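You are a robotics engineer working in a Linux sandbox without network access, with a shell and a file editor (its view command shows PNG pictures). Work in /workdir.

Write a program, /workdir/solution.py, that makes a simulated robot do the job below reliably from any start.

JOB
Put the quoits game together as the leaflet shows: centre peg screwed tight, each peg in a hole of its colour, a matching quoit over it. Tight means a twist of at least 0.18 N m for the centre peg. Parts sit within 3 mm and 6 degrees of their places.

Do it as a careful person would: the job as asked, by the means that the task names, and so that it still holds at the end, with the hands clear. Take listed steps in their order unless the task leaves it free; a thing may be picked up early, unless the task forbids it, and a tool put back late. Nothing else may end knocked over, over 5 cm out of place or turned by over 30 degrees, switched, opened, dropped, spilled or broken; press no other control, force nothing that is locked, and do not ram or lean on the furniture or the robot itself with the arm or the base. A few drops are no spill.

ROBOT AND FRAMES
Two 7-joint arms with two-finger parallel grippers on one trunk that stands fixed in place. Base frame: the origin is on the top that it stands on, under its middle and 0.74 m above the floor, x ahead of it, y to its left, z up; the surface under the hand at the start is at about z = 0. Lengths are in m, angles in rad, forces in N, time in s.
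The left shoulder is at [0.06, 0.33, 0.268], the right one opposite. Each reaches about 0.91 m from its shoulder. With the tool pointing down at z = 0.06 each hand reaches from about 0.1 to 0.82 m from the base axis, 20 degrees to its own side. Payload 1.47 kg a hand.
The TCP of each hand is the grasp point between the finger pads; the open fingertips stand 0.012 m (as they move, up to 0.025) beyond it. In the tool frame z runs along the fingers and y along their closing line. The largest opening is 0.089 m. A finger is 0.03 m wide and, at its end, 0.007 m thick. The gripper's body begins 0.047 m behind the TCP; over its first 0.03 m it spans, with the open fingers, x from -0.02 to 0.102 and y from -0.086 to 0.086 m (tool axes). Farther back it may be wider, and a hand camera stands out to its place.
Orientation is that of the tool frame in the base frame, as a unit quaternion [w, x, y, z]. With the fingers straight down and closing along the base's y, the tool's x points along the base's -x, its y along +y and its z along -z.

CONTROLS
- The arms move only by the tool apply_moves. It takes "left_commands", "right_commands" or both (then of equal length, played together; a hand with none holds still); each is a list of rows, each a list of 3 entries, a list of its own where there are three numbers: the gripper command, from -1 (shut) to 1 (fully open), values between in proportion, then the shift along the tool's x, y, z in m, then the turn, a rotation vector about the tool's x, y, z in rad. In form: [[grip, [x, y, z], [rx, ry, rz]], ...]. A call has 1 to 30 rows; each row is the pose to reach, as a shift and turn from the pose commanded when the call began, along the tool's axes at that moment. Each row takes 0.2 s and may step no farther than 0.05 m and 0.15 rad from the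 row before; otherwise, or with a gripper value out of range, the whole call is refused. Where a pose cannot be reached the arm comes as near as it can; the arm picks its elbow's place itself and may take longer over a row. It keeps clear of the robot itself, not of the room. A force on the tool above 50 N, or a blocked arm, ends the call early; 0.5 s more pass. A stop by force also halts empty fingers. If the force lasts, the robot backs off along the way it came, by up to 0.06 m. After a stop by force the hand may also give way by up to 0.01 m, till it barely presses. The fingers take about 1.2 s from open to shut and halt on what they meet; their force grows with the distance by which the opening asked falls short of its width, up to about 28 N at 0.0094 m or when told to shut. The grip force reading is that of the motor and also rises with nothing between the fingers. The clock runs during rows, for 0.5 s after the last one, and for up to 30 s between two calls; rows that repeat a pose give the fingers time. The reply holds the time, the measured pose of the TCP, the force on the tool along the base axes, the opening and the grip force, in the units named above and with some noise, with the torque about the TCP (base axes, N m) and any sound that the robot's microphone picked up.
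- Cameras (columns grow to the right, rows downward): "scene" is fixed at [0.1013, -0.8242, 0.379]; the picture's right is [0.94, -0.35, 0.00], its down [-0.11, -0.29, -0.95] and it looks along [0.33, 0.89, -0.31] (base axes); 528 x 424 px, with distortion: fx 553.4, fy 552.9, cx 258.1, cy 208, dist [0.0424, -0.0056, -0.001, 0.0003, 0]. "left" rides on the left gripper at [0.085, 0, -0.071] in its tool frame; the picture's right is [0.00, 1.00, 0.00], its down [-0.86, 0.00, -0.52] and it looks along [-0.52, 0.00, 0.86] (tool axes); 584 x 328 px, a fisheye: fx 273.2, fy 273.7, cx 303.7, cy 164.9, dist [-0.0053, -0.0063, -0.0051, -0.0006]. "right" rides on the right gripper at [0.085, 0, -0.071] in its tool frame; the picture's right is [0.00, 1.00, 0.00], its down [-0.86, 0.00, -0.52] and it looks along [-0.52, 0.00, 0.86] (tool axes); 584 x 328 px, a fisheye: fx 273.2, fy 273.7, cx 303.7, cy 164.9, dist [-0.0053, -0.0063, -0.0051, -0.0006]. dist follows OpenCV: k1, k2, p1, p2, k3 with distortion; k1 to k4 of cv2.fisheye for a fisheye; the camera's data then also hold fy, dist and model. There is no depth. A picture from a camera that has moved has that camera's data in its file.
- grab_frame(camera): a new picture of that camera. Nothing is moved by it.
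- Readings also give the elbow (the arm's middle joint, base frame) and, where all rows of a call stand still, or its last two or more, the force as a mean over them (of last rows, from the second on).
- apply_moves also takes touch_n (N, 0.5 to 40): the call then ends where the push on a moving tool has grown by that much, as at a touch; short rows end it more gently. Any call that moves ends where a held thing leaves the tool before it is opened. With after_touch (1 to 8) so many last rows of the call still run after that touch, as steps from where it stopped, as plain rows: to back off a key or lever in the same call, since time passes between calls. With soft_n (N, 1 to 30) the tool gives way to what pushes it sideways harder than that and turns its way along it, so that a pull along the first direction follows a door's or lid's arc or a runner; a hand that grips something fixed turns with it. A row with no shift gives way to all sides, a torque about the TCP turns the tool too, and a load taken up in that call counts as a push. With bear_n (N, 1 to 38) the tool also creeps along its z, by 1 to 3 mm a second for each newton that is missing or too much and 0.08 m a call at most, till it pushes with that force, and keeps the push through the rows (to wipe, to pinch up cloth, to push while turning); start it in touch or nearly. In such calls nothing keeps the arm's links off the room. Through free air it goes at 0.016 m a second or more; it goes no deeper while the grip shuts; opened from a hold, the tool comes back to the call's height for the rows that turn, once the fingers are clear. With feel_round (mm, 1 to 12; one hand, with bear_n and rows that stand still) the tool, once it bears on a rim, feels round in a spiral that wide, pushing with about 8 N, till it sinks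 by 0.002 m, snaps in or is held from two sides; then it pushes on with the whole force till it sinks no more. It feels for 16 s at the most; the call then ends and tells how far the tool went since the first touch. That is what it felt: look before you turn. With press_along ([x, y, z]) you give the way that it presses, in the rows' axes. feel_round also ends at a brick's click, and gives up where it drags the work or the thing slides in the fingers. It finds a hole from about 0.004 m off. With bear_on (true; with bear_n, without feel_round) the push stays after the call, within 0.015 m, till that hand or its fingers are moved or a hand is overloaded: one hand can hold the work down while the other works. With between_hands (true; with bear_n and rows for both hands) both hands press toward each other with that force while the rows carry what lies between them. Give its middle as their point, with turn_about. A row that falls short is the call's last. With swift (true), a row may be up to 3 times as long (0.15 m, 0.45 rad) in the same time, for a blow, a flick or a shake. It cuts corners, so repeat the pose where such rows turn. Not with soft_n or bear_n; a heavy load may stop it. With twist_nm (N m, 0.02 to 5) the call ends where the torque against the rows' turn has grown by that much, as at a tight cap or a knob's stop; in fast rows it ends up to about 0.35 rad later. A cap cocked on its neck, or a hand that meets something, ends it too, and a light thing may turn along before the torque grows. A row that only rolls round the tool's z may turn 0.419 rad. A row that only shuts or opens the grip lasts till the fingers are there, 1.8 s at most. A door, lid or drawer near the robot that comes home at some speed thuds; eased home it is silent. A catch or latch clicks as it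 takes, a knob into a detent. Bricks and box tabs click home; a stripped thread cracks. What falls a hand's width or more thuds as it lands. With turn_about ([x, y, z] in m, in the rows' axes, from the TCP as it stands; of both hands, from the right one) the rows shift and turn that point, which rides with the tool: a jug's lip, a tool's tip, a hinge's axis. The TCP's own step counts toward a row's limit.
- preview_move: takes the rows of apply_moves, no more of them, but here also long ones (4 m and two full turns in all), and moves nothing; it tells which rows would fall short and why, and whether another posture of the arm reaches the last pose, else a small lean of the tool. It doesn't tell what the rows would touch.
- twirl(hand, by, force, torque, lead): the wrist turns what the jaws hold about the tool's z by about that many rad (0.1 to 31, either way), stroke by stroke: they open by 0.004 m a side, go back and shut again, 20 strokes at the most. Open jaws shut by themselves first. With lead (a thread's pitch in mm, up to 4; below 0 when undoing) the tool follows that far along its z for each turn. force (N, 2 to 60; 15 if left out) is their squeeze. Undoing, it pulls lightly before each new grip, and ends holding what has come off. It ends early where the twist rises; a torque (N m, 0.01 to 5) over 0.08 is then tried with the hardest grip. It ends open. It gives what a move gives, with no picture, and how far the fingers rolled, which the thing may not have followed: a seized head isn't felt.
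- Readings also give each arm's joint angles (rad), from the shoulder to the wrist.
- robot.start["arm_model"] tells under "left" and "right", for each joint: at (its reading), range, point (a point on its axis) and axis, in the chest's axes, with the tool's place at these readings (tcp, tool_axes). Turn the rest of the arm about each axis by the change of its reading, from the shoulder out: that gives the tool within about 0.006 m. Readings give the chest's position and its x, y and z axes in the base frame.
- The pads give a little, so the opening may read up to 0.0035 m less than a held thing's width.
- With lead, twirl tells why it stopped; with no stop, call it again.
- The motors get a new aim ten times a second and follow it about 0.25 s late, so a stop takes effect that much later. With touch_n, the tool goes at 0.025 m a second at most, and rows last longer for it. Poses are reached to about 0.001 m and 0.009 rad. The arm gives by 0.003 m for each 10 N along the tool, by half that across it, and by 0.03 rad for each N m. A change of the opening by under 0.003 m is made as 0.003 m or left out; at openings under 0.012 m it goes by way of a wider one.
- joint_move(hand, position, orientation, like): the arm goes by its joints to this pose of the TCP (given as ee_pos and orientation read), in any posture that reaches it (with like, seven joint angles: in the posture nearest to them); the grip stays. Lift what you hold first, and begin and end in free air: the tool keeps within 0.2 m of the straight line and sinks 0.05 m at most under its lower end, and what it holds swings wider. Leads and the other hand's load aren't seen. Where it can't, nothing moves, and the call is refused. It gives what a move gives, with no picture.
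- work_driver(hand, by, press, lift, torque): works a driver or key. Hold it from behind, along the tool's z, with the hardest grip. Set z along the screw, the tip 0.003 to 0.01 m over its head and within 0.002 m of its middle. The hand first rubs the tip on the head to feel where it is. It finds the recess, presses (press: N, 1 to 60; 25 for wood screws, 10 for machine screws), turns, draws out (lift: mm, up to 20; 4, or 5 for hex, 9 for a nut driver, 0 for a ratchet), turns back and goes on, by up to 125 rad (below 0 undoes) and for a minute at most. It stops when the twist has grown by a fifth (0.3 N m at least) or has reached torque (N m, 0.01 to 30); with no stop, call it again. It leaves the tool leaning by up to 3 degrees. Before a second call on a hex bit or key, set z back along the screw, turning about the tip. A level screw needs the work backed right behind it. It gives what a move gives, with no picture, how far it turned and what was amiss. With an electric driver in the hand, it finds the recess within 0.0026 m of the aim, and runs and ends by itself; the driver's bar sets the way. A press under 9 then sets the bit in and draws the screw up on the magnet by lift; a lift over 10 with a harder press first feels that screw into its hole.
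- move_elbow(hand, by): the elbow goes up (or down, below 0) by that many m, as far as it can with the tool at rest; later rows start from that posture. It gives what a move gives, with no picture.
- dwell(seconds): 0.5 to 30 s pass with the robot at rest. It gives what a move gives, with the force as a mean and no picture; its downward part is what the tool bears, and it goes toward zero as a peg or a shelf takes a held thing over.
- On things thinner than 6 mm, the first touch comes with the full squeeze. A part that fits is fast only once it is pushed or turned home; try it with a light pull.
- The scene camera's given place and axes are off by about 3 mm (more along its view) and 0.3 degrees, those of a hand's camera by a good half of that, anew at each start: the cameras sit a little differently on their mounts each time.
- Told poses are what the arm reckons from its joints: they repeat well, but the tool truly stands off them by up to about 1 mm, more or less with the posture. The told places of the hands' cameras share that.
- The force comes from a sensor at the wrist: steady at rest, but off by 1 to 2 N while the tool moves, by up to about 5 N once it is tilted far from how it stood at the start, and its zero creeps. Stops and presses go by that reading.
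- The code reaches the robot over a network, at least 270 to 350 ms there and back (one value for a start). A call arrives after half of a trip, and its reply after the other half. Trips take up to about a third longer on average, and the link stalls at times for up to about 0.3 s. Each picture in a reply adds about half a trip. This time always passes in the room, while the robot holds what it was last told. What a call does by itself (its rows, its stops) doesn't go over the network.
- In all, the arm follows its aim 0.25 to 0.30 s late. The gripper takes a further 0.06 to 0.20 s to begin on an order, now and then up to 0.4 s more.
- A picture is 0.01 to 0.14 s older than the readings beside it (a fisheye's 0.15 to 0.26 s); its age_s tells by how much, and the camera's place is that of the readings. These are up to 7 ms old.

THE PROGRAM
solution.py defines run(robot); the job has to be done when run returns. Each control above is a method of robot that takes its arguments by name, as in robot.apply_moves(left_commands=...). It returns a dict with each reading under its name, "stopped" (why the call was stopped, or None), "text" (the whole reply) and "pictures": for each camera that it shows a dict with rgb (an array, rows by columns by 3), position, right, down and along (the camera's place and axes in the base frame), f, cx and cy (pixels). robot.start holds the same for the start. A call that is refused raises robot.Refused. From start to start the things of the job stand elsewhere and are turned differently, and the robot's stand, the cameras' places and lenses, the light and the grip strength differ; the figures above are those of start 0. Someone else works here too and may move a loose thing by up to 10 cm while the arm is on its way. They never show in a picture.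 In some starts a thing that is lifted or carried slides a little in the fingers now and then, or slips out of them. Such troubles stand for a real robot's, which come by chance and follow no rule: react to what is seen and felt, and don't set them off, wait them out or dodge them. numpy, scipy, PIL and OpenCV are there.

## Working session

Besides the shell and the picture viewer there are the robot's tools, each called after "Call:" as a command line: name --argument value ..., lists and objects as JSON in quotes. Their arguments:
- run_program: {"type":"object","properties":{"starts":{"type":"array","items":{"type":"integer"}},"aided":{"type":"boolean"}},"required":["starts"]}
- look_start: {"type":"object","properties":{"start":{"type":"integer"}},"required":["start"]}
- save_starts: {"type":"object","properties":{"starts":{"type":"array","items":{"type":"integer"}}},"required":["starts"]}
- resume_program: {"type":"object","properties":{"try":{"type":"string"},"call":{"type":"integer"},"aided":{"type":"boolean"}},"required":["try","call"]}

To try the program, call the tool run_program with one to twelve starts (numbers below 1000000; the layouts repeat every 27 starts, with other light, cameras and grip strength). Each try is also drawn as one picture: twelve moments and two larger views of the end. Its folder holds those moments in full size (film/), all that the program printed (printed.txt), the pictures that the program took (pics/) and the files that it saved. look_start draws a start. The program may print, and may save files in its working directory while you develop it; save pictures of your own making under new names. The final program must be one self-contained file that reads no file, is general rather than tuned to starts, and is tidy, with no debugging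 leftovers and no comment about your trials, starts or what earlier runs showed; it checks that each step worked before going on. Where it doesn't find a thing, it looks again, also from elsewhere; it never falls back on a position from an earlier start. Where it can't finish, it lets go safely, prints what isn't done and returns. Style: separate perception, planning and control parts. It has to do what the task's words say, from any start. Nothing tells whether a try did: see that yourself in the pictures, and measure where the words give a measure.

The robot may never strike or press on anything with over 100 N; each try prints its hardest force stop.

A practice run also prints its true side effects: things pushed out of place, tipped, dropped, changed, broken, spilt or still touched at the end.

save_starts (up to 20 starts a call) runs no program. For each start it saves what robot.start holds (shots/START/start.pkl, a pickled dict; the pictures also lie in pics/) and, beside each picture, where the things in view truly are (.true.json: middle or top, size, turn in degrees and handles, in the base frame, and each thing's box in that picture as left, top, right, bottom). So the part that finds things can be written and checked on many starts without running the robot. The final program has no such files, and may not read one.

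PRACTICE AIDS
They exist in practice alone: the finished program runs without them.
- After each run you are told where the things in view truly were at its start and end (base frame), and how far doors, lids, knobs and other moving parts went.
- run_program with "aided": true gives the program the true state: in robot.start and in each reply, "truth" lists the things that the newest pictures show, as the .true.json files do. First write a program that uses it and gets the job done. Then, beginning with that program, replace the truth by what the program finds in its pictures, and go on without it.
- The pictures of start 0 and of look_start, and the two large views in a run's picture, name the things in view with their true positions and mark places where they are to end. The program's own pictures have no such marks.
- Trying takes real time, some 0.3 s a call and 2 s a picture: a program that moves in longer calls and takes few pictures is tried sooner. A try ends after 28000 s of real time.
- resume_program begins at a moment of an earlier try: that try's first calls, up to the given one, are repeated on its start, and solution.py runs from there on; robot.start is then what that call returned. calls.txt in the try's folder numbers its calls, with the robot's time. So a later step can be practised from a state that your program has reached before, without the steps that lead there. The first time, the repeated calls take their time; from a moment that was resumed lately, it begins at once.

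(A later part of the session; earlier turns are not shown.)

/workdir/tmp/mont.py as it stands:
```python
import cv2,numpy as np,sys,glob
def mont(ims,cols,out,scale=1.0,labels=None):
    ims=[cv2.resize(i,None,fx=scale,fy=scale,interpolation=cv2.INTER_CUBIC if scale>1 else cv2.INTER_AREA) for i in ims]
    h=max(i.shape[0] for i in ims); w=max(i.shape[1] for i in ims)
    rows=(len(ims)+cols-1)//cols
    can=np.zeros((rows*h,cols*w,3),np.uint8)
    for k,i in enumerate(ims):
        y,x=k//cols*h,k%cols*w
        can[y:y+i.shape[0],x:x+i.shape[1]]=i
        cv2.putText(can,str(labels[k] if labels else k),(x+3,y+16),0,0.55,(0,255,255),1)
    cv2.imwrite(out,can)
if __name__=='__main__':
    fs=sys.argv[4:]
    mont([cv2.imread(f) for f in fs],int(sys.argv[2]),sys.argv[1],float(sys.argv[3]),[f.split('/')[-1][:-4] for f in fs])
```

```bash
cd /workdir; cat src/70_site* src/80_body*
```

```text
# ---- Where to build, and where to put things aside --------------------------

def footprint():
    """Discs that cover the finished game, seen from above."""
    arm = np.array([[0.05, 0, 0, 0.03], [HOLE_OFFSET, 0, 0, QUOIT_RADIUS + QUOIT_TUBE]])
    return np.vstack([moved_balls(turn(z=quarter * np.pi / 2), arm) for quarter in range(4)])


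def plan_gap(poses, spheres, others):
    """Gap, seen from above, between `spheres` at each of the poses and other spheres."""
    centres = spheres[:, :3] @ poses[:, :3, :3].transpose(0, 2, 1) + poses[:, None, :3, 3]
    return gap_between(centres[..., :2], spheres[:, 3], others[:, :2], others[:, 3])


def fixed_shadow(planner):
    """Discs that cover the robot's feet and the leaflet."""
    leaflet = balls(lattice(np.linspace(-0.18, 0.18, 9), [-0.065, 0, 0.065], [0]), 0.04)
    return np.vstack([balls([[0, 0, 0], [-0.06, 0, 0]], 0.07), moved_balls(planner.room.leaflet, leaflet)]
                     + [balls(arm.shoulder, 0.1) for arm in planner.arms.values()])


def in_the_way(site, part):
    """Whether a loose part has to go before the bars can be laid. The upper bar only has to let the lower one in."""
    if part.name == "lower bar" or part.kind == "peg" and not part.lying:
        return False
    needed = part.balls() if part.kind == "bar" else footprint()
    return plan_gap(site[None], needed, part.placed_balls())[0] < 0.012


def table_places(planner, inset, cell=0.025):
    places = lattice(np.arange(-0.4, 0.9, cell), np.arange(-1.0, 1.0, cell), [0])
    return places[planner.room.inset(places) > inset]


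def strain(planner, hand, points):
    """Cost of working at points with the fingers straight down: none at a comfortable distance."""
    shoulder = planner.arms[hand].shoulder[:2]
    distance = np.linalg.norm(points[..., :2] - shoulder, axis=-1)
    way = points[..., None, :2] + np.linspace(0, 0.8, 8)[:, None] * (shoulder - points[..., None, :2])
    past_mast = np.linalg.norm(way - [-0.08, 0], axis=-1).min(axis=-1)
    return (4 * ramp(distance, 0.33, 0.2) ** 2 + 4 * ramp(distance, 0.56, 0.73) ** 2 + 2 * ramp(past_mast, 0.17, 0.08)
            + 20 * ((distance < 0.2) | (distance > 0.72)))


def site_trouble(planner, site, peg_hands, holder):
    """Cost of the moves at a site, or infinity if a step cannot be done there."""
    game = finished_game(site)
    total = 0.0
    for count, part in reversed(list(enumerate(game))):
        there = holder + (game[:count] if part.kind != "peg" else [p for p in game[:7] if p is not part])
        grips = grips_of(part)[:{"bar": 4, "quoit": 2}.get(part.kind, 1)]
        spin = STROKE / 2 if part.kind == "centre peg" else 0.0
        reach = cheapest(planner.placing(hand, part, grip, [part.pose], there, spin)
                         for hand in (peg_hands if part.kind == "peg" else HANDS) for _, grip in grips)
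        if not reach:
            return np.inf
        total += reach.cost
    return total


def choose_site(planner):
    """The pose of the lower bar at which the game is built with the fewest and easiest moves."""
    parts = [part for part in planner.parts if part.kind != "holder"]
    holder = [part for part in planner.parts if part.kind == "holder"]
    lower = next(part for part in parts if part.name == "lower bar")
    effort = {part: {hand: planner.picking_cost(hand, part) for hand in HANDS} for part in parts}
    sites = np.concatenate([lower.pose[None], flat_poses(table_places(planner, 0.16), np.arange(6) * np.pi / 12)])
    fixed = np.vstack([fixed_shadow(planner)] + [part.placed_balls() for part in holder])
    room = plan_gap(sites, footprint(), fixed)
    costs = 3 * ramp(room, 0.1, 0.01) ** 2 + 2 * ramp(planner.room.inset(sites[:, :3, 3]), 0.22, 0.16) + 100 * (room < 0.01)
    costs[1:] += 2.0
    holes = circle(HOLE_OFFSET, count=4) @ sites[:, :3, :3].transpose(0, 2, 1) + sites[:, None, :3, 3]
    at_holes = {hand: strain(planner, hand, holes).mean(axis=1) for hand in HANDS}
    at_middle = {hand: strain(planner, hand, sites[:, :3, 3]) for hand in HANDS}
    for part in parts:
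        work = at_holes if part.kind in ("peg", "quoit") else at_middle
        direct = np.min([work[hand] + min(effort[part][hand], 30) for hand in HANDS], axis=0)
        passed_on = np.minimum(*work.values()) + min(*effort[part].values(), 30) + (25 if part.kind == "peg" else 3)
        costs += np.minimum(direct, passed_on)
        if part is not lower and part.kind != "peg":
            gap = plan_gap(sites, footprint(), part.placed_balls())
            costs += 2.5 * (gap < 0.02) + 0.7 * ramp(gap, 0.06, 0.02)
    peg_hands = [hand for hand in HANDS if all(effort[part][hand] < np.inf for part in parts if part.kind == "peg")] or HANDS
    best, best_cost = None, np.inf
    for _ in range(30):
        k = np.argmin(costs)
        if costs[k] + 3 > best_cost or costs[k] == np.inf:
            break
        site = sites[k]
        if k and abs(wrap(heading(site) - heading(lower.pose), np.pi)) > np.pi / 4:
            site = site @ turn(z=np.pi / 2)
        total = costs[k] + 0.4 * site_trouble(planner, site, peg_hands, holder)
        if total < best_cost:
            best, best_cost = site, total
        turned = np.abs(wrap(np.arctan2(sites[:, 1, 0], sites[:, 0, 0]) - heading(site), np.pi / 2))
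        costs[(np.linalg.norm(sites[:, :2, 3] - site[:2, 3], axis=1) < 0.04) & (turned < 0.3)] = np.inf
    if best is None:
        raise Trouble("there is no place on the table at which both arms can build the game")
    return best


def free_spots(planner, part, site, hands, upright=False):
    """Poses on the bare table, clear of the game's place, at which these hands can work on a part."""
    places = table_places(planner, 0.07)
    local = lying_pose(part) if part.is_rod and not upright else np.eye(4)
    turns = 1 if part.kind == "quoit" or upright else 12
    poses = flat_poses(places, np.arange(turns) * (np.pi if part.kind == "bar" else 2 * np.pi) / turns, local)
    taken = np.vstack([fixed_shadow(planner), moved_balls(site, footprint())] + [p.placed_balls() for p in planner.others(part)])
    middles = poses[:, :3, :3] @ carry(inverse(part.pose), part.middle) + poses[:, :3, 3]
    costs = sum(strain(planner, hand, middles) for hand in hands) + np.linalg.norm(middles - part.middle, axis=1)
    costs += 0.5 * np.linalg.norm(middles - site[:3, 3], axis=1) + 30 * (np.linalg.norm((middles - part.middle)[:, :2], axis=1) < 0.04)
    poses, middles, costs = (array[costs < 25] for array in (poses, middles, costs))
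    room = plan_gap(poses, part.balls(), taken) if len(poses) else np.zeros(0)
    ends = part.balls()[:, :3] @ poses[:, :3, :3].transpose(0, 2, 1) + poses[:, None, :3, 3]
    costs += 3 * ramp(room, 0.08, 0.02) ** 2 + np.where((room > 0.02) & (planner.room.inset(ends).min(axis=1) > 0.04), 0, np.inf)
    for _ in range(12):
        if not len(costs) or costs.min() == np.inf:
            return
        best = np.argmin(costs)
        yield poses[best]
        costs[np.linalg.norm(middles - middles[best], axis=1) < 0.05] = np.inf


def stopover(planner, part, site, goals):
    """The way to take a part and a spot to bring it to, from which it can go on to one of the goals, if any.

    A peg is stood up there; if it lies too awkwardly for that, it is laid where this can be done next.
    """
    def goes_on(placed, hand):
        if placed.lying:
            return planner.picking(hand, placed, grips_of(placed)[0][1], planner.others(part))
        return not goals or planner.transfer(placed, goals, [hand], planner.others(part))

    points = np.array([goal[:3, 3] for goal in goals] or [part.middle])
    costs = {(taker, bringer): planner.picking_cost(taker, part) + strain(planner, bringer, points).min() + (taker != bringer)
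             for taker in HANDS for bringer in HANDS}
    for upright in (True, False) if part.lying else (part.is_rod,):
        for taker, bringer in sorted((pair for pair in costs if costs[pair] < 25), key=costs.get):
            for spot in free_spots(planner, part, site, {taker, bringer}, upright):
                reach = planner.transfer(part, [spot], [taker])
                if reach and goes_on(part.at(spot), bringer):
                    return reach, spot
    return None
# =============================================================================
# CONTROL
# =============================================================================

# ---- Plain moves ------------------------------------------------------------

class Body:
    """The robot: its newest readings, its cameras and its hands."""

    def __init__(self, robot):
        self.robot, self.readings, self.postures = robot, {}, {}
        self.arms = {name: Arm(robot.start, name) for name in HANDS}
        self.hands = {name: Hand(self, name) for name in HANDS}
        self.mounts = {camera: np.eye(4) for camera in robot.start["pictures"]}
        self.note(robot.start)

    def note(self, reply):
        self.readings.update(reply)
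        self.postures.update({name: np.array(self.readings[f"{name}_joint angles"]) for name in HANDS})

    def command(self, control, **arguments):
        """Calls one of the robot's controls; returns why it was stopped, or None."""
        try:
            reply = getattr(self.robot, control)(**arguments)
        except self.robot.Refused as refusal:
            raise NoWay(f"a move was refused ({refusal})") from refusal
        self.note(reply)
        return reply["stopped"]

    def view(self, camera, picture=None):
        """A new picture, or the given one, with the robot itself left out."""
        view = View(picture or self.robot.grab_frame(camera=camera)["pictures"][camera], self.mounts[camera])
        for name, arm in self.arms.items():
            centres, radii = arm.spheres(self.postures[name], hand_balls(self.hands[name].gap))
            view.hide(np.c_[centres[0], radii])
        view.hide(mast_balls())
        return view

    def look_round(self):
        """Views from both hand cameras while the wrists roll through most of a turn."""
        wrists = {name: self.postures[name][6] * self.arms[name].signs[6] for name in HANDS}
        steps = {name: -np.copysign(min(1.56, (abs(wrist) + 2.85) / 3), wrist) for name, wrist in wrists.items()}
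        views = {name: [] for name in HANDS}
        for _ in range(3):
            rows = {f"{name}_commands": self.hands[name].rows(np.zeros(3), steps[name] * UP, 4) for name in HANDS}
            self.command("apply_moves", twist_nm=1.5, **rows)
            for name in HANDS:
                views[name].append(self.view(name))
        return views


class Hand:
    """One arm's readings and moves. Moves that are not meant to touch anything fail if they are stopped."""

    def __init__(self, body, name):
        self.body, self.name, self.grip_order = body, name, 1.0

    def reading(self, what):
        return self.body.readings[f"{self.name}_{what}"]

    @property
    def pose(self):
        pose = shift(*self.reading("ee_pos"))
        pose[:3, :3] = Rotation.from_quat(np.roll(self.reading("orientation"), -1)).as_matrix()
        return pose

    @property
    def posture(self):
        return self.body.postures[self.name]

    @property
    def gap(self):
        return self.reading("finger_gap")

    def rows(self, way, twist, count):
        """Even steps to a shift and turn along the tool's axes, and a row of rest."""
        shares = np.minimum(np.arange(1, count + 2) / count, 1)
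        return [[self.grip_order, (share * way).tolist(), (share * twist).tolist()] for share in shares]

    def play(self, way, twist, count, **options):
        return self.body.command("apply_moves", **{f"{self.name}_commands": self.rows(way, twist, count)}, **options)

    def go(self, pose, step, **options):
        relative = inverse(self.pose) @ pose
        way, twist = relative[:3, 3], rotvec(relative)
        count = int(max(np.linalg.norm(way) / step, np.linalg.norm(twist) / 0.1)) + 1
        return self.play(way, twist, min(count, 29), **options)

    def expect_free(self, stopped):
        if stopped:
            raise Trouble(f"the {self.name} arm was {stopped}")

    def move(self, pose):
        self.expect_free(self.go(pose, 0.025))

    def rise(self, height):
        self.move(shift(z=height) @ self.pose)

    def feel_toward(self, pose, force=5.0, step=0.005):
        """Goes toward a pose; returns whether it touched something on the way."""
        return bool(self.go(pose, step, touch_n=force))

    def roll(self, angle, step, **options):
        return self.play(np.zeros(3), angle * UP, int(abs(angle) / step) + 1, **options)

    def order_gap(self, gap):
        self.grip_order = float(np.clip(2 * gap / FULL_GAP - 1, -1, 1))

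    def set_gap(self, gap):
        self.order_gap(gap)
        self.play(np.zeros(3), np.zeros(3), 1)

    def swing(self, posture, splits=3):
        """Goes straight in the joints to a posture; in shorter legs if the robot won't go there in one."""
        pose = self.body.arms[self.name].tool(posture)[0]
        orientation = np.roll(Rotation.from_matrix(pose[:3, :3]).as_quat(), 1)
        try:
            self.expect_free(self.body.command("joint_move", hand=self.name, position=pose[:3, 3].tolist(),
                                               orientation=orientation.tolist(), like=posture.tolist()))
        except NoWay:
            if not splits:
                raise
            self.swing((self.posture + posture) / 2, splits - 1)
            self.swing(posture, splits - 1)
```

```bash
cd /workdir; cat src/85_work*
```

```text
# ---- Checked steps ----------------------------------------------------------

# Height of a part's own frame while it still stands on what it has to go into, and once it is in.
RIM = {"bar": STUD_TOP - BAR[2] / 2, "centre peg": STUD_TOP, "peg": BAR[2]}
HOME = {"bar": 0.0, "centre peg": BAR[2] + 0.004, "peg": BAR[2] - TENON_LENGTH}
TWIST_WANTED, TWIST_ENOUGH = 0.27, 0.22


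class Worker:
    """Looks, takes, carries and fits parts, and checks each of these steps."""

    def __init__(self, body, scene):
        self.body, self.scene = body, scene
        self.planner = Planner(body.arms, scene.room, scene.parts, body.postures)
        self.hand = body.hands["right"]
        self.grip = None  # the held part's pose in the tool frame

    # -- Getting there

    def swing(self, hand, posture):
        held, load = self.scene.held, NO_BALLS
        if held:
            held.pose = self.hand.pose @ self.grip
            load = moved_balls(self.grip, held.balls()) if hand is self.hand else NO_BALLS
        parts = self.planner.others(held) if hand is self.hand else self.scene.parts
        for leg in self.planner.path(hand.name, posture, np.vstack([hand_balls(hand.gap), load]), parts):
            hand.swing(leg)
            self.check_hold()

    def travel(self, reach):
        """Puts the other arm to rest and brings the hand above the contact pose."""
        hand = self.body.hands[reach.hand]
        self.planner.attempt = reach.contact
        self.make_room(hand, reach.trail, reach.tool_balls)
        self.hand = hand
        try:
            self.swing(hand, reach.posture)
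        except NoWay:
            self.make_room(hand, np.vstack([np.linspace(hand.posture, reach.posture, 7), reach.trail]), reach.tool_balls)
            self.swing(hand, reach.posture)

    def make_room(self, hand, trail, tool_balls):
        """Takes the other arm out of a hand's way; the hand itself gives way for that if it has to."""
        other = self.body.hands[other_hand(hand.name)]
        parks = self.planner.parks_beside(hand.name, trail, tool_balls)
        try:
            self.rest(other, parks)
        except NoWay:
            if not parks:
                raise
            self.rest(hand, self.planner.parks_beside(other.name, np.linspace(other.posture, parks[0], 5), hand_balls(FULL_GAP)))
            self.rest(other, parks)

    def rest(self, hand, parks):
        for park in parks[:9:3]:
            with suppress(NoWay):
                if np.abs(hand.posture - park).sum() > AT_REST:
                    self.swing(hand, park)
                return
        raise NoWay(f"the {hand.name} arm finds no way to a rest")

    def lift_clear(self):
        """Straight up, until the fingers and what they hold are above the pegs."""
        lowest = self.hand.pose[2, 3] - 0.03
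        if self.scene.held:
            lowest = min(lowest, moved_balls(self.hand.pose @ self.grip, self.scene.held.balls())[:, 2].min() - 0.01)
        if lowest < 0.1:
            self.hand.feel_toward(shift(z=min(0.125 - lowest, 0.125)) @ self.hand.pose, 15.0)

    # -- Looking

    def look(self):
        return self.body.view(self.hand.name)

    def look_at(self, point, height, avoid=()):
        reach = self.planner.viewing(point, height, avoid=avoid)
        if reach:
            self.travel(reach)
        return reach and self.look()

    def seek(self, views=()):
        """Looks from more and more places until all parts are found."""
        scene, visited = self.scene, []
        first = [] if views else [part.middle * [1, 1, 0] for part in scene.missing]
        views = list(views)
        for _ in range(14):
            known = [part for part in scene.parts if part.is_rod or part.kind == "quoit"] if first else []
            hints = scene.take_stock([view.without(known) for view in views]) if views else []
            if not set(scene.missing) - {scene.holder}:
                return
            for point in first + hints:
                if all(np.linalg.norm(point - other) > 0.1 for other in visited):
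                    visited.append(point)
                    view = self.look_at(point, 0.3)
                    if view:
                        views.append(view)
                        break
        raise Trouble("not found: " + ", ".join(part.name for part in scene.missing))

    def check_hold(self):
        part = self.scene.held
        if part and not holds(part, self.hand.gap):
            part.pose, self.scene.held = self.hand.pose @ self.grip, None
            self.scene.lose(part)
            raise Trouble(f"the {part.name} slipped out of the fingers")

    def measure_grip(self, view):
        """Finds the held part in a picture; returns whether it shows there."""
        tool, part = self.hand.pose, self.scene.held
        part.pose = tool @ self.grip
        if part.kind == "quoit":
            view = view.without([other for other in self.scene.built if other.is_rod])
            support, found = find_quoit_in_hand(view, part, tool, self.hand.reading("grip_force"))
        else:
            support, found = find_in_hand(view, part, tool)
        seen = support > (0.28 if part.kind == "quoit" else 0.4)
        if seen:
            self.grip, part.pose = inverse(tool) @ found.pose, found.pose
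        return seen

    def measure_fit(self, seat):
        """Measures the seat close up, and the held part too, unless it is a peg, which doesn't show against its disc."""
        view, part = self.look(), self.scene.held
        part.pose = self.hand.pose @ self.grip
        if part.kind != "peg":
            self.measure_grip(view)
        if not self.scene.sees_seat(view, seat):
            raise Trouble(f"the {seat.bar.name} is not seen under the {part.name}")

    def correct_depth(self, height):
        """Takes a touch as the measure of how deep the held part sits in the fingers: it is at this height."""
        tool = self.hand.pose
        self.grip = inverse(tool) @ along_sight(carry(tool, EYE), tool @ self.grip, np.zeros(3), height)

    # -- Taking and letting go

    def take(self, part, reach):
        """Picks a part up. Returns False, with an empty hand, if it has been moved since the plan was made."""
        self.body.hands[reach.hand].set_gap(opening_for(part))
        self.travel(reach)
        hand = self.hand
        if part not in self.scene.track(self.look(), part):
            self.scene.lose(part)
            raise Trouble(f"the {part.name} is not where it was seen")
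        contact = nearest_same(part, part.pose, reach.contact @ reach.grip) @ inverse(reach.grip)
        if not self.planner.still_fits(reach, contact, part, hand_balls(opening_for(part))):
            return False
        hand.move(shift(z=reach.lift) @ contact)
        if hand.feel_toward(contact) and hand.pose[2, 3] > contact[2, 3] + 0.003:
            raise Trouble(f"the fingers met something on their way down to the {part.name}")
        hand.set_gap(0.0)
        if not holds(part, hand.gap):
            hand.set_gap(opening_for(part))
            hand.rise(reach.lift)
            self.scene.track(self.look(), part)
            raise Trouble(f"the fingers did not close on the {part.name}")
        self.scene.held, self.grip = part, centred(part, reach.grip, hand.pose)
        hand.rise(reach.lift)
        self.check_hold()
        return True

    def let_go(self):
        part, hand = self.scene.held, self.hand
        part.pose, self.scene.held = resting_pose(part.at(hand.pose @ self.grip)), None
        hand.set_gap(RELEASE[part.kind])
        hand.rise(LIFT)

    def aim(self, pose, height=0.0):
        """The tool's pose that brings the held part `height` above a pose like this one."""
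        return shift(z=height) @ nearest_same(self.scene.held, pose, self.hand.pose @ self.grip) @ inverse(self.grip)

    def offset(self, pose):
        """Where the held part is, counted from a pose."""
        return (self.hand.pose @ self.grip - pose)[:3, 3]

    def bring(self, seats):
        """Carries the held part to above the handiest of the seats, and returns that seat."""
        part = self.scene.held
        for _ in range(4):
            reach = self.planner.placing(self.hand.name, part, self.grip, [seat.pose for seat in seats])
            if not reach:
                break
            self.travel(reach)
            seat = min(seats, key=lambda seat: apart(seat.pose, reach.contact @ self.grip))
            view = self.look()
            gripped = self.measure_grip(view)
            self.scene.track(view)
            if seat.bar and not (self.scene.sees_seat(view, seat) and gripped):
                self.planner.avoid_last_attempt()
            elif self.planner.still_fits(reach, self.aim(seat.pose), part, hand_balls(RELEASE[part.kind])):
                self.hand.move(self.aim(seat.pose, LIFT))
                return seat
        raise Trouble(f"the {part.name} cannot be brought to its place")

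    def lower_to(self, pose, height):
        """Lowers the held part to above a pose; returns whether it touched something before."""
        touched = self.hand.feel_toward(self.aim(pose, height), 4.0)
        self.check_hold()
        return touched

    def hover(self, pose, height):
        """Brings the held part exactly above a pose; the joints stick a little, so this may take a few moves."""
        for _ in range(3):
            self.hand.feel_toward(self.aim(pose, height), 6.0, 0.004)
            if np.hypot(*self.offset(pose)[:2]) < 0.0005:
                return

    def touch_down(self, pose, height):
        touched = self.hand.feel_toward(self.aim(pose, height), 2.5, 0.0012)
        self.check_hold()
        return touched

    def set_down(self, pose):
        """Lowers the held part until it rests on the table, and lets go."""
        touched = self.lower_to(pose, 0.007) or self.touch_down(pose, -0.03)
        if not touched or self.offset(pose)[2] > (0.03 if self.scene.held.is_rod else 0.012):
            self.lift_clear()
            self.scene.track(self.look())
            raise Trouble(f"the {self.scene.held.name} does not come to rest on the table")
        self.grip = inverse(self.hand.pose) @ shift(z=-self.offset(pose)[2]) @ self.hand.pose @ self.grip
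        self.let_go()

    # -- Fitting

    def lay_over_peg(self, seat):
        """Lowers the held quoit onto the bar, and lets go once it lies round the peg's axis."""
        seat = replace(seat, local=shift(-0.0004 * np.sign(seat.local[0, 3])) @ seat.local)  # safe from the bar's end
        if self.lower_to(seat.pose, 0.012) and self.offset(seat.pose)[2] > 0.025:
            raise Trouble(f"the {self.scene.held.name} met something on its way down")
        self.measure_fit(seat)
        for _ in range(3):
            self.hover(seat.pose, 0.004)
            if not self.touch_down(seat.pose, -0.008):
                raise Trouble(f"the {self.scene.held.name} found nothing to rest on")
            self.correct_depth(seat.pose[2, 3])
            self.measure_fit(seat)
            if np.hypot(*self.offset(seat.pose)[:2]) < 0.001:
                break
        self.let_go()

    def insert(self, seat):
        """Brings the held part into its seat and lets go. After a few misses it is lifted and measured anew."""
        search = HoleSearch()
        for _ in range(5):
            if self.feel_for_hole(seat, search):
                return self.let_go()
            self.hand.feel_toward(shift(z=LIFT - self.offset(seat.pose)[2]) @ self.hand.pose, 15.0)
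            self.check_hold()
            self.measure_grip(self.look())
            self.hand.move(self.aim(seat.pose, LIFT))
        raise Trouble(f"the {self.scene.held.name} does not go into its place")

    def feel_for_hole(self, seat, search):
        """A few light touches round the hole; returns whether the held part has gone all the way in."""
        kind, level = self.scene.held.kind, seat.pose[2, 3]
        rim, home = RIM[kind] - level, HOME[kind] - level
        if self.lower_to(seat.pose, rim + 0.007):
            if self.offset(seat.pose)[2] > rim + 0.025:
                raise Trouble(f"the {self.scene.held.name} met something on its way down")
            self.correct_depth(RIM[kind])
            return False
        self.measure_fit(seat)
        for _ in range(4):
            target = shift(*search.best()) @ seat.pose
            self.hover(target, rim + 0.003)
            self.touch_down(target, home - 0.004)
            height = self.offset(seat.pose)[2]
            if height < rim - 0.004:
                return self.press_home(seat, home)
            self.correct_depth(RIM[kind] + 0.3 * (height - rim))
            if height > rim + 0.002:
                break
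            self.measure_fit(seat)
            search.missed(self.offset(seat.pose)[:2])
        return False

    def press_home(self, seat, home):
        """Pushes on a part that has entered its hole, and turns it to and fro while it sticks."""
        hand = self.hand
        for yaw in (0.0, 0.02, -0.04, 0.06, -0.08):
            place = (hand.pose @ self.grip)[:3, 3]
            if yaw:
                hand.go(shift(*place) @ turn(z=yaw) @ shift(*-place) @ hand.pose, 0.002)
            hand.feel_toward(shift(z=home - 0.005 - self.offset(seat.pose)[2]) @ hand.pose, 6.0, 0.002)
            self.check_hold()
            if self.offset(seat.pose)[2] < home + 0.003:
                return True
        return False

    def confirm(self, seat, view):
        """Whether the picture shows the seat's part in its place; one that lies beside it counts as loose again."""
        if not self.scene.sees_seat(view, seat):
            return False
        support, found = self.scene.find_seated(view, seat)
        if support > 0.45 and not is_in_place(view, seat, found):
            seat.part.pose, seat.part = resting_pose(found), None
            raise Trouble(f"the {found.name} does not sit right")
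        return support > 0.45

    def screw_tight(self):
        """Turns the centre peg home stroke by stroke. Pressing down keeps the cross from turning along."""
        peg, seat = self.scene.centre, self.scene.seats[2]
        reach = self.planner.turning(peg)
        if not reach:
            raise Trouble("no hand has room to turn the centre peg")
        self.body.hands[reach.hand].set_gap(OPENING[peg.kind])
        self.travel(reach)
        hand = self.hand
        if not {self.scene.lower, self.scene.upper} & set(self.scene.track(self.look(), self.scene.lower)):
            raise Trouble("the cross is not where it was seen")

        def middle():
            return shift(*(seat.pose - reach.contact @ reach.grip)[:3, 3]) @ reach.contact

        def take_hold(roll):
            hand.expect_free(hand.roll(roll - rotvec(inverse(middle()) @ hand.pose)[2], 0.4))
            self.scene.track(self.look(), self.scene.lower)
            hand.feel_toward(middle() @ turn(z=roll))
            hand.set_gap(0.0)
            if not holds(peg, hand.gap):
                hand.set_gap(OPENING[peg.kind])
                raise Trouble("the fingers did not close on the centre peg")

        def open_up():
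            hand.order_gap(RELEASE[peg.kind])
            hand.play(-0.005 * UP, np.zeros(3), 1)
            hand.set_gap(RELEASE[peg.kind])

        hand.move(shift(z=LIFT) @ middle())
        if hand.feel_toward(middle()):
            raise Trouble("the fingers met something on their way down to the centre peg")
        twist = 0.0
        for _ in range(10):
            take_hold(-STROKE / 2)
            stiff = hand.roll(STROKE, 0.25, bear_n=9, twist_nm=0.12)
            open_up()
            if stiff:
                take_hold(0.0)
                twist = self.tighten()
                open_up()
                if twist >= TWIST_ENOUGH:
                    break
        hand.rise(LIFT)
        if twist < TWIST_ENOUGH:
            raise Trouble(f"the centre peg took a twist of only {twist:.2f} N m")

    def tighten(self):
        """Turns on in small steps; returns the highest twist that the peg took."""
        zero, twists = self.hand.reading("moment")[2], []
        while len(twists) < 14 and max(twists, default=0) < TWIST_WANTED:
            self.hand.roll(0.04, 0.025, bear_n=8)
            twists.append(self.hand.reading("moment")[2] - zero)
        return max(twists)
```

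```bash
cd /workdir; cat src/90_job*; cat tmp/dev.py; cat tmp/lg.py
```

```text
# ---- The job ----------------------------------------------------------------

def survey(body):
    """Finds the room and the parts from where the hands stand, and the hand cameras' true places."""
    first = {camera: [body.view(camera, picture)] for camera, picture in body.robot.start["pictures"].items()}
    for tries_left in (1, 0):
        for name, views in body.look_round().items():
            first[name] += views
        views = [view for own in first.values() for view in own]
        try:
            scene = Scene(find_room(ColourMap(views, (0.25, 0), 0.95, 0.004)))
            break
        except Trouble:
            if not tries_left:
                raise
            for hand in body.hands.values():
                hand.feel_toward(shift(z=0.08) @ hand.pose)
    scene.take_stock(views)
    flat = [part for part in scene.parts if part.kind in ("bar", "quoit")]
    for name in HANDS:
        body.mounts[name] = calibrate(first[name], flat, body.mounts[name])
    return scene, views


class Job:
    """Decides, from what is known of the parts, which step comes next."""

    def __init__(self, robot):
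        self.body = Body(robot)
        self.scene, views = survey(self.body)
        self.worker = Worker(self.body, self.scene)
        self.planner = self.worker.planner
        self.first_views, self.site, self.shifted = views, None, []
        self.tight = self.inspected = False

    def undone(self):
        seats = [f"{seat.name} in its place" for seat in self.scene.seats if not seat.part]
        return seats + ["centre peg tight"] * (not self.tight) + ["last check"] * (not self.inspected)

    def step(self):
        scene = self.scene
        if scene.held:
            return self.put_back()
        if set(scene.missing) - {scene.holder}:
            views, self.first_views = self.first_views, ()
            return self.worker.seek(views)
        self.first_views = ()
        if self.site is None:
            self.site = choose_site(self.planner)
        if scene.upper in scene.built:
            self.site = scene.lower.pose
        else:
            laid = apart(scene.lower.pose, self.site) < 0.015 and abs(wrap(heading(scene.lower.pose) - heading(self.site), np.pi)) < 0.1
            scene.seats[0].part = scene.lower if laid else None
            for part in scene.loose:
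                if in_the_way(self.site, part):
                    return self.move_aside(part)
        if scene.centre in scene.built and not self.tight:
            self.worker.screw_tight()
            self.tight = True
            return None
        for stage in (scene.seats[:1], scene.seats[1:2], scene.seats[2:3], scene.seats[3:7], scene.seats[7:]):
            empty = [seat for seat in stage if not seat.part]
            if empty:
                return self.fill([Seat("lower bar", self.site)] if empty[0] is scene.seats[0] else empty)
        self.verify(scene.seats)
        self.inspected = True
        return None

    def fill(self, seats):
        """Brings a loose part into one of these seats, or a step nearer to it."""
        worker, plans = self.worker, []
        options = {part: [seat for seat in seats if seat.name == part.name] for part in self.scene.loose}
        options = {part: fitting for part, fitting in options.items() if fitting}
        for part, fitting in options.items():
            reach = not part.lying and self.planner.transfer(part, [seat.pose for seat in fitting])
            plans += [(reach, part)] if reach else []
        if not plans:
            part = next(iter(options))
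            return self.make_possible(part, [seat.pose for seat in options[part]])
        reach, part = min(plans, key=lambda plan: plan[0].cost)
        if not worker.take(part, reach):
            return None
        seat = worker.bring(options[part])
        if not seat.bar:
            return self.put_down(seat.pose)
        if part.kind == "quoit":
            worker.lay_over_peg(seat)
        else:
            worker.insert(seat)
        seat.part = part
        if not worker.confirm(seat, worker.look()):
            self.verify([seat])
        return None

    def put_down(self, pose):
        part = self.scene.held
        self.worker.set_down(pose)
        if part not in self.scene.track(self.worker.look(), part):
            self.scene.lose(part)

    def make_possible(self, part, goals):
        """Stands a peg up, passes a part to the other hand, or moves a neighbour that takes the hand's room."""
        if self.shift_part(part, goals):
            return
        stuck = not any(self.planner.picking(hand, part, grip) for hand in HANDS for _, grip in grips_of(part))
        point = part.middle if stuck else goals[0][:3, 3]
        neighbours = [other for other in self.scene.loose if other is not part and (other.kind != "peg" or other.lying)]
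        neighbours.sort(key=lambda other: np.linalg.norm(other.placed_balls()[:, :3] - point, axis=1).min())
        if not any(self.shift_part(other, []) for other in neighbours[:3]):
            raise Trouble(f"no hand can bring the {part.name} to its place")

    def move_aside(self, part):
        goals = [placed.pose for placed in finished_game(self.site) if placed.name == part.name]
        if not self.shift_part(part, goals):
            self.make_possible(part, [])

    def shift_part(self, part, goals):
        """Moves a part to a free spot from which it can go on to one of the goals; False if there is none."""
        plan = self.shifted.count(part) < 5 and stopover(self.planner, part, self.site, goals)
        if plan and self.worker.take(part, plan[0]):
            self.shifted.append(part)
            self.put_down(self.worker.bring([Seat(part.name, plan[1])]).pose)
        return bool(plan)

    def put_back(self):
        """Sets the held part down on a free spot."""
        worker, part = self.worker, self.scene.held
        part.pose = worker.hand.pose @ worker.grip
        site = part.pose if self.site is None else self.site
        for upright in (True, False) if part.is_rod else (False,):
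            for spot in free_spots(self.planner, part, site, [worker.hand.name], upright):
                if self.planner.placing(worker.hand.name, part, worker.grip, [spot]):
                    return self.put_down(worker.bring([Seat(part.name, spot)]).pose)
        raise Trouble(f"there is no free spot for the {part.name}")

    def verify(self, seats):
        """Looks until the part of each of these seats has been seen in its place; each quoit gets a look of its own."""
        scene, unseen = self.scene, list(seats)
        for seat in reversed(seats):
            eyes = []
            while seat in unseen and len(eyes) < 3:
                view = self.worker.look_at(seat.pose[:3, 3], 0.27, eyes)
                if not view:
                    break
                eyes.append(view.eye)
                scene.track(view)
                shown = [other for other in unseen if other is seat or other.part.kind != "quoit" and in_plain_view(view, other.part)]
                unseen = [other for other in unseen if other not in shown or not self.worker.confirm(other, view)]
        for seat in unseen:
            if seat in scene.seats[3:] or not self.tight:
                scene.lose(seat.part)
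                seat.part = None
        if unseen:
            raise Trouble("not seen in place: " + ", ".join(seat.name for seat in unseen))

    def work(self):
        troubles = 0
        for _ in range(90):
            if not self.undone() or troubles > 16:
                return
            try:
                self.step()
            except Trouble as trouble:
                print(f"Trouble: {trouble}")
                troubles += 1
                self.recover()

    def recover(self):
        self.planner.avoid_last_attempt()
        for action in (self.worker.check_hold, self.worker.lift_clear):
            try:
                action()
            except Trouble as trouble:
                print(f"Trouble: {trouble}")

    def withdraw(self):
        """Lets go of anything still held, and takes the hands away from the game."""
        worker = self.worker
        try:
            if self.scene.held:
                self.put_back()
        except Trouble:
            if self.scene.held:
                worker.hand.feel_toward(shift(z=-worker.hand.pose[2, 3]) @ worker.hand.pose, 3.0)
                worker.let_go()
        worker.lift_clear()
        other = other_hand(worker.hand.name)
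        worker.rest(worker.hand, self.planner.parks_beside(other, self.body.postures[other], hand_balls(FULL_GAP)))


def run(robot):
    try:
        job = Job(robot)
    except Trouble as trouble:
        print(f"Nothing is done: {trouble}")
        return
    job.work()
    try:
        job.withdraw()
    except Trouble as trouble:
        print(f"Trouble: {trouble}")
    print("Not done: " + "; ".join(job.undone()) if job.undone() else "The quoits game is put together.")
# ---- practice harness
import pickle, time, traceback
DEV = dict(truth=[], n=2, log=[], t0=time.time(), job=None, calls=0)
np.set_printoptions(suppress=True, linewidth=200, legacy='1.25')
def mm(v): return np.round(np.asarray(v) * 1000, 1).tolist()
import builtins
DIAG = open('diag.txt', 'w')
def say(*a): builtins.print('[%4.0f p%d c%d]' % (DEV.get('time', 0), DEV['n'], DEV['calls']), *a, file=DIAG, flush=True)
def print(*a): builtins.print('[%d]' % DEV.get('time', 0), *a); say(*a)
class Proxy:
    def __init__(s, r): s.r, s.start, s.Refused = r, r.start, r.Refused
    def __getattr__(s, name):
        def call(**k):
            try: rep = getattr(s.r, name)(**k)
            except s.Refused as e: say('   REFUSED', name, str(e)[:80]); raise
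            DEV['calls'] += 1
            if name == 'grab_frame': DEV['truth'] = rep.get('truth', []); DEV['n'] += 1; DEV['pic'] = (k['camera'], rep['pictures'][k['camera']])
            else:
                DEV['time'] = rep['time_s']
                if rep['stopped'] and 'as much as was asked' not in rep['stopped']: say('   STOP', name, rep['stopped'][:150])
                if name == 'joint_move':
                    d = np.array(rep[k['hand'] + '_joint angles']) - k['like']
                    if np.abs(d).max() > 0.3: say('   JM off', d.round(2), np.round(k['like'], 2))
                snd = {a: b for a, b in rep.items() if 'sound' in a or 'hear' in a}
                if snd: say('   SOUND', snd)
            return rep
        return call
def terr(part):
    T = [t for t in DEV['truth'] if t['name'].endswith(part.name if part.kind != 'holder' else 'holder')]
    if not T: return '?'
    t = min(T, key=lambda t: np.linalg.norm(part.middle - t['centre']))
    mid = part.middle if part.is_rod else carry(part.pose, [0, 0, {'quoit': .007, 'holder': .011}.get(part.kind, .016 if part.colour == 'red' else .01)])
    s = str(mm(mid - t['centre'])).replace(' ', '')
    if part.kind in ('bar', 'holder'): s += 'y%.1f' % wrap(np.degrees(heading(part.pose)) - t['yaw'], 180)
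    if t['tilt'] or lean(part.pose) > .01: s += 't%d/%.1f' % (t['tilt'], np.degrees(lean(part.pose)))
    return s
def short(p): return ''.join(w[0] for w in p.name.split())
def hook(cls, name, before=None, after=None):
    f = getattr(cls, name)
    def g(self, *a, **k):
        if before: before(self, *a, **k)
        r = f(self, *a, **k)
        if after: after(self, r, *a, **k)
        return r
    setattr(cls, name, g)
def logview(body, view, camera, picture=None):
    j = DEV['job']; sc = getattr(j, 'scene', None); w = getattr(j, 'worker', None)
    pic = picture or DEV['pic'][1]
    DEV['log'].append(dict(n=DEV['n'], camera=camera, png=cv2.imencode('.png', np.asarray(pic['rgb']))[1], pic={k: v for k, v in pic.items() if k != 'rgb'},
        st={k: v for k, v in body.readings.items() if k.startswith(('left', 'right')) and 'joints' not in k}, mount=body.mounts[camera], truth=DEV['truth'],
        parts=[(p.kind, p.colour, p.pose.copy(), p is sc.held, p in sc.built) for p in sc.parts] if sc else [], grip=w and w.grip,
        room=sc and (sc.room.table, sc.room.half_size, sc.room.leaflet)))
hook(Body, 'view', after=logview)
hook(Job, '__init__', before=lambda s, r: DEV.update(job=s), after=lambda s, r, _: say('survey: missing', [p.name for p in s.scene.missing], 'mounts', {h: (mm(s.body.mounts[h][:3, 3]), mm(rotvec(s.body.mounts[h]))) for h in HANDS}, '\n     ', ' '.join(short(p) + str(np.round(p.middle[:2], 3)) + 'L' * int(p.lying) for p in s.scene.parts)))
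hook(Scene, 'track', after=lambda s, r, v, w=None: say('  track', ' '.join(short(p) + terr(p) for p in r)))
hook(Scene, 'measure_seat', after=lambda s, r, v, seat: say('  seat', r, terr(seat.bar), mm(seat.pose[:2, 3])))
hook(Scene, 'find_seated', after=lambda s, r, v, seat: say('  seated', seat.name, '%.2f' % r[0], 'off', mm((r[1].pose - seat.pose)[:2, 3]), 'lean %.1f' % np.degrees(lean(r[1].pose)), terr(r[1])))
hook(Scene, 'take_stock', after=lambda s, r, v: say('  stock', len(v), 'missing', [p.name for p in s.missing]))
hook(Worker, 'take', before=lambda s, p, r: say('TAKE', p.name, r.hand, 'cost %.1f' % r.cost, 'at', p.middle.round(3), 'tilt %.0f' % np.degrees(np.pi - lean(r.contact)), 'q', r.posture.round(1)), after=lambda s, res, p, r: say('  took', res, s.hand.gap, s.hand.reading('grip_force')))
hook(Worker, 'bring', before=lambda s, seats: say(' BRING', [x.pose[:2, 3].round(3).tolist() for x in seats]), after=lambda s, r, seats: say('  q', s.hand.posture.round(1)))
hook(Worker, 'look_at', before=lambda s, p, *a: say(' LOOK AT', p.round(2)))
hook(Worker, 'let_go', before=lambda s: say('  let go at', mm((s.hand.pose @ s.grip)[:3, 3]), 'F', s.hand.reading('wrist_force')))
hook(Worker, 'screw_tight', before=lambda s: say('SCREW'))
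hook(Worker, 'tighten', after=lambda s, r: say('  twist %.2f' % r))
hook(Hand, 'roll', after=lambda s, r, a, st, **k: k and say('   roll %.2f' % a, 'stop' * bool(r), mm(s.pose[:3, 3]), 'F', s.reading('wrist_force'), 'M', s.reading('moment'), s.gap))
hook(HoleSearch, 'missed', before=lambda s, o: say('   miss aim', mm(s.best()), 'at', mm(o)))
hook(Worker, 'touch_down', after=lambda s, r, pose, h: say('   touch', r, mm(s.offset(pose)), 'F', s.hand.reading('wrist_force')))
hook(Worker, 'press_home', after=lambda s, r, seat, h: say('   press', r, mm(s.offset(seat.pose))))
class Enough(BaseException): pass
def cap(s):
    if DEV.get('time', 0) > CAP_S or DEV.get('tr', 0) >= CAP_T: raise Enough()
hook(Job, 'step', before=cap)
hook(Job, 'recover', before=lambda s: DEV.update(tr=DEV.get('tr', 0) + 1))
CAP_S, CAP_T = 1700, 7
hook(Job, 'work', after=lambda s, r: say('final', ' '.join(short(p) + terr(p) for p in s.scene.parts)))
hook(Job, 'verify', before=lambda s, seats: say('VERIFY', len(seats)))
hook(Scene, 'find_moved', after=lambda s, r, v, p, d: r[0] and print('MOVED', p.name, mm(r[1].middle - p.middle), terr(r[1])))
hook(Job, 'put_back', before=lambda s: say('PUT BACK'))
hook(Job, 'shift_part', before=lambda s, p, g: say('SHIFT', p.name))
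_fih = find_in_hand
def find_in_hand(view, part, tool):
    r = _fih(view, part, tool); d = inverse(tool) @ r[1].pose @ inverse(part.pose) @ tool
    say('  in hand %.2f' % r[0], 'd', mm(d[:3, 3]), 'rot', np.degrees(rotvec(d)).round(1).tolist(), 'origin moved', mm((inverse(tool) @ r[1].pose - inverse(tool) @ part.pose)[:3, 3]), terr(r[1])); return r
_fq = find_quoit_in_hand
def find_quoit_in_hand(view, part, tool, f):
    r = _fq(view, part, tool, f); say('  in hand %.2f' % r[0], 'moved', mm((r[1].pose - part.pose)[:3, 3]), terr(r[1])); return r
_cs = choose_site
def choose_site(p):
    r = _cs(p); say('site', r[:2, 3].round(3), np.degrees(heading(r)).round()); return r
_run = run
def run(robot):
    try: _run(Proxy(robot))
    except Enough: print('CAPPED')
    except Exception: print(traceback.format_exc())
    finally:
        say('END'); pickle.dump(DEV['log'], open('log.pkl', 'wb'))
import sys,pickle,time,glob; sys.path.insert(0,'/workdir/tmp')
from sol import *
from mont import mont
np.set_printoptions(suppress=True, linewidth=200, legacy='1.25')
st0=pickle.load(open('/workdir/shots/0/start.pkl','rb')); arms={h:Arm(st0,h) for h in HANDS}
def mm(v): return np.round(np.asarray(v) * 1000, 1).tolist()
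def load(run):
    L=pickle.load(open((glob.glob(f'/workdir/runs/{run}/log.pkl')+glob.glob(f'/workdir/runs/{run}*/log.pkl'))[0],'rb')); return {e['n']:e for e in L[3:]}|{i:e for i,e in enumerate(L[:3])}
def toolof(st,h):
    T=shift(*st[h+'_ee_pos']);T[:3,:3]=Rotation.from_quat(np.roll(st[h+'_orientation'],-1)).as_matrix();return T
def viewof(e,mount=None):
    v=View(dict(e['pic'],rgb=cv2.imdecode(e['png'],1)),e['mount'] if mount is None else mount); st=e['st']
    for h in HANDS:
        C,r=arms[h].spheres(st[h+'_joint angles'],hand_balls(st[h+'_finger_gap'])); v.hide(np.c_[C[0],r])
    v.hide(mast_balls()); return v
def partsof(e):
    P=[];held=None;built=[]
    for k,c,pose,h,b in e['parts']:
        p=Part(k,c,pose); P.append(p)
        if h: held=p; p.pose=toolof(e['st'],e['camera'])@e['grip']
        if b: built.append(p)
    return P,held,built
def named(P,n): return [p for p in P if p.name==n]
def draw(view,items,S=3,crop=None,reach=2,gamma=.7):
    im=cv2.resize(view.rgb[...,::-1].astype(np.uint8),None,fx=S,fy=S,interpolation=cv2.INTER_CUBIC)
    im=(255*(im/255.)**gamma).astype(np.uint8); U=[]
    for it in items:
        e,pose=(match_part(view,it,reach),it.pose) if isinstance(it,Part) else it
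        if not len(e.points): continue
        uv=view.project(carry(pose,e.points)); U.append(uv)
        for a,b,w in zip(uv,e.found,e.weights):
            cv2.circle(im,tuple(np.round((a+.5)*S-.5).astype(int)),1,(255,255,255),-1)
            if w>.2: cv2.circle(im,tuple(np.round((b+.5)*S-.5).astype(int)),1,(0,255,0),-1)
    if crop is None: return im
    if np.isscalar(crop):
        U=np.vstack(U); lo=np.maximum(U.min(0)-crop,0).astype(int); hi=(U.max(0)+crop).astype(int); crop=(*lo,*hi)
    return im[crop[1]*S:crop[3]*S,crop[0]*S:crop[2]*S]
def fitin(im,w=500,h=420):
    s=min(w/im.shape[1],h/im.shape[0]); return cv2.resize(im,None,fx=s,fy=s,interpolation=cv2.INTER_AREA if s<1 else cv2.INTER_CUBIC)
def sheet(run,ns,cols=3,w=584,crop=None,over=True):
    L=load(run); ims=[]
    for n in ns:
        e=L[n]; v=viewof(e); P,held,built=partsof(e)
        ims.append(fitin(draw(v,[p for p in P if np.linalg.norm(p.middle-v.eye)<.5] if over else [],2,crop),w,w))
    mont(ims,cols,'/workdir/tmp/a.jpg',labels=[str(n) for n in ns])
if __name__=='__main__':
    a=sys.argv; sheet(a[1],list(map(int,a[2].split(','))),int(a[3]) if len(a)>3 else 3,int(a[4]) if len(a)>4 else 584)
```

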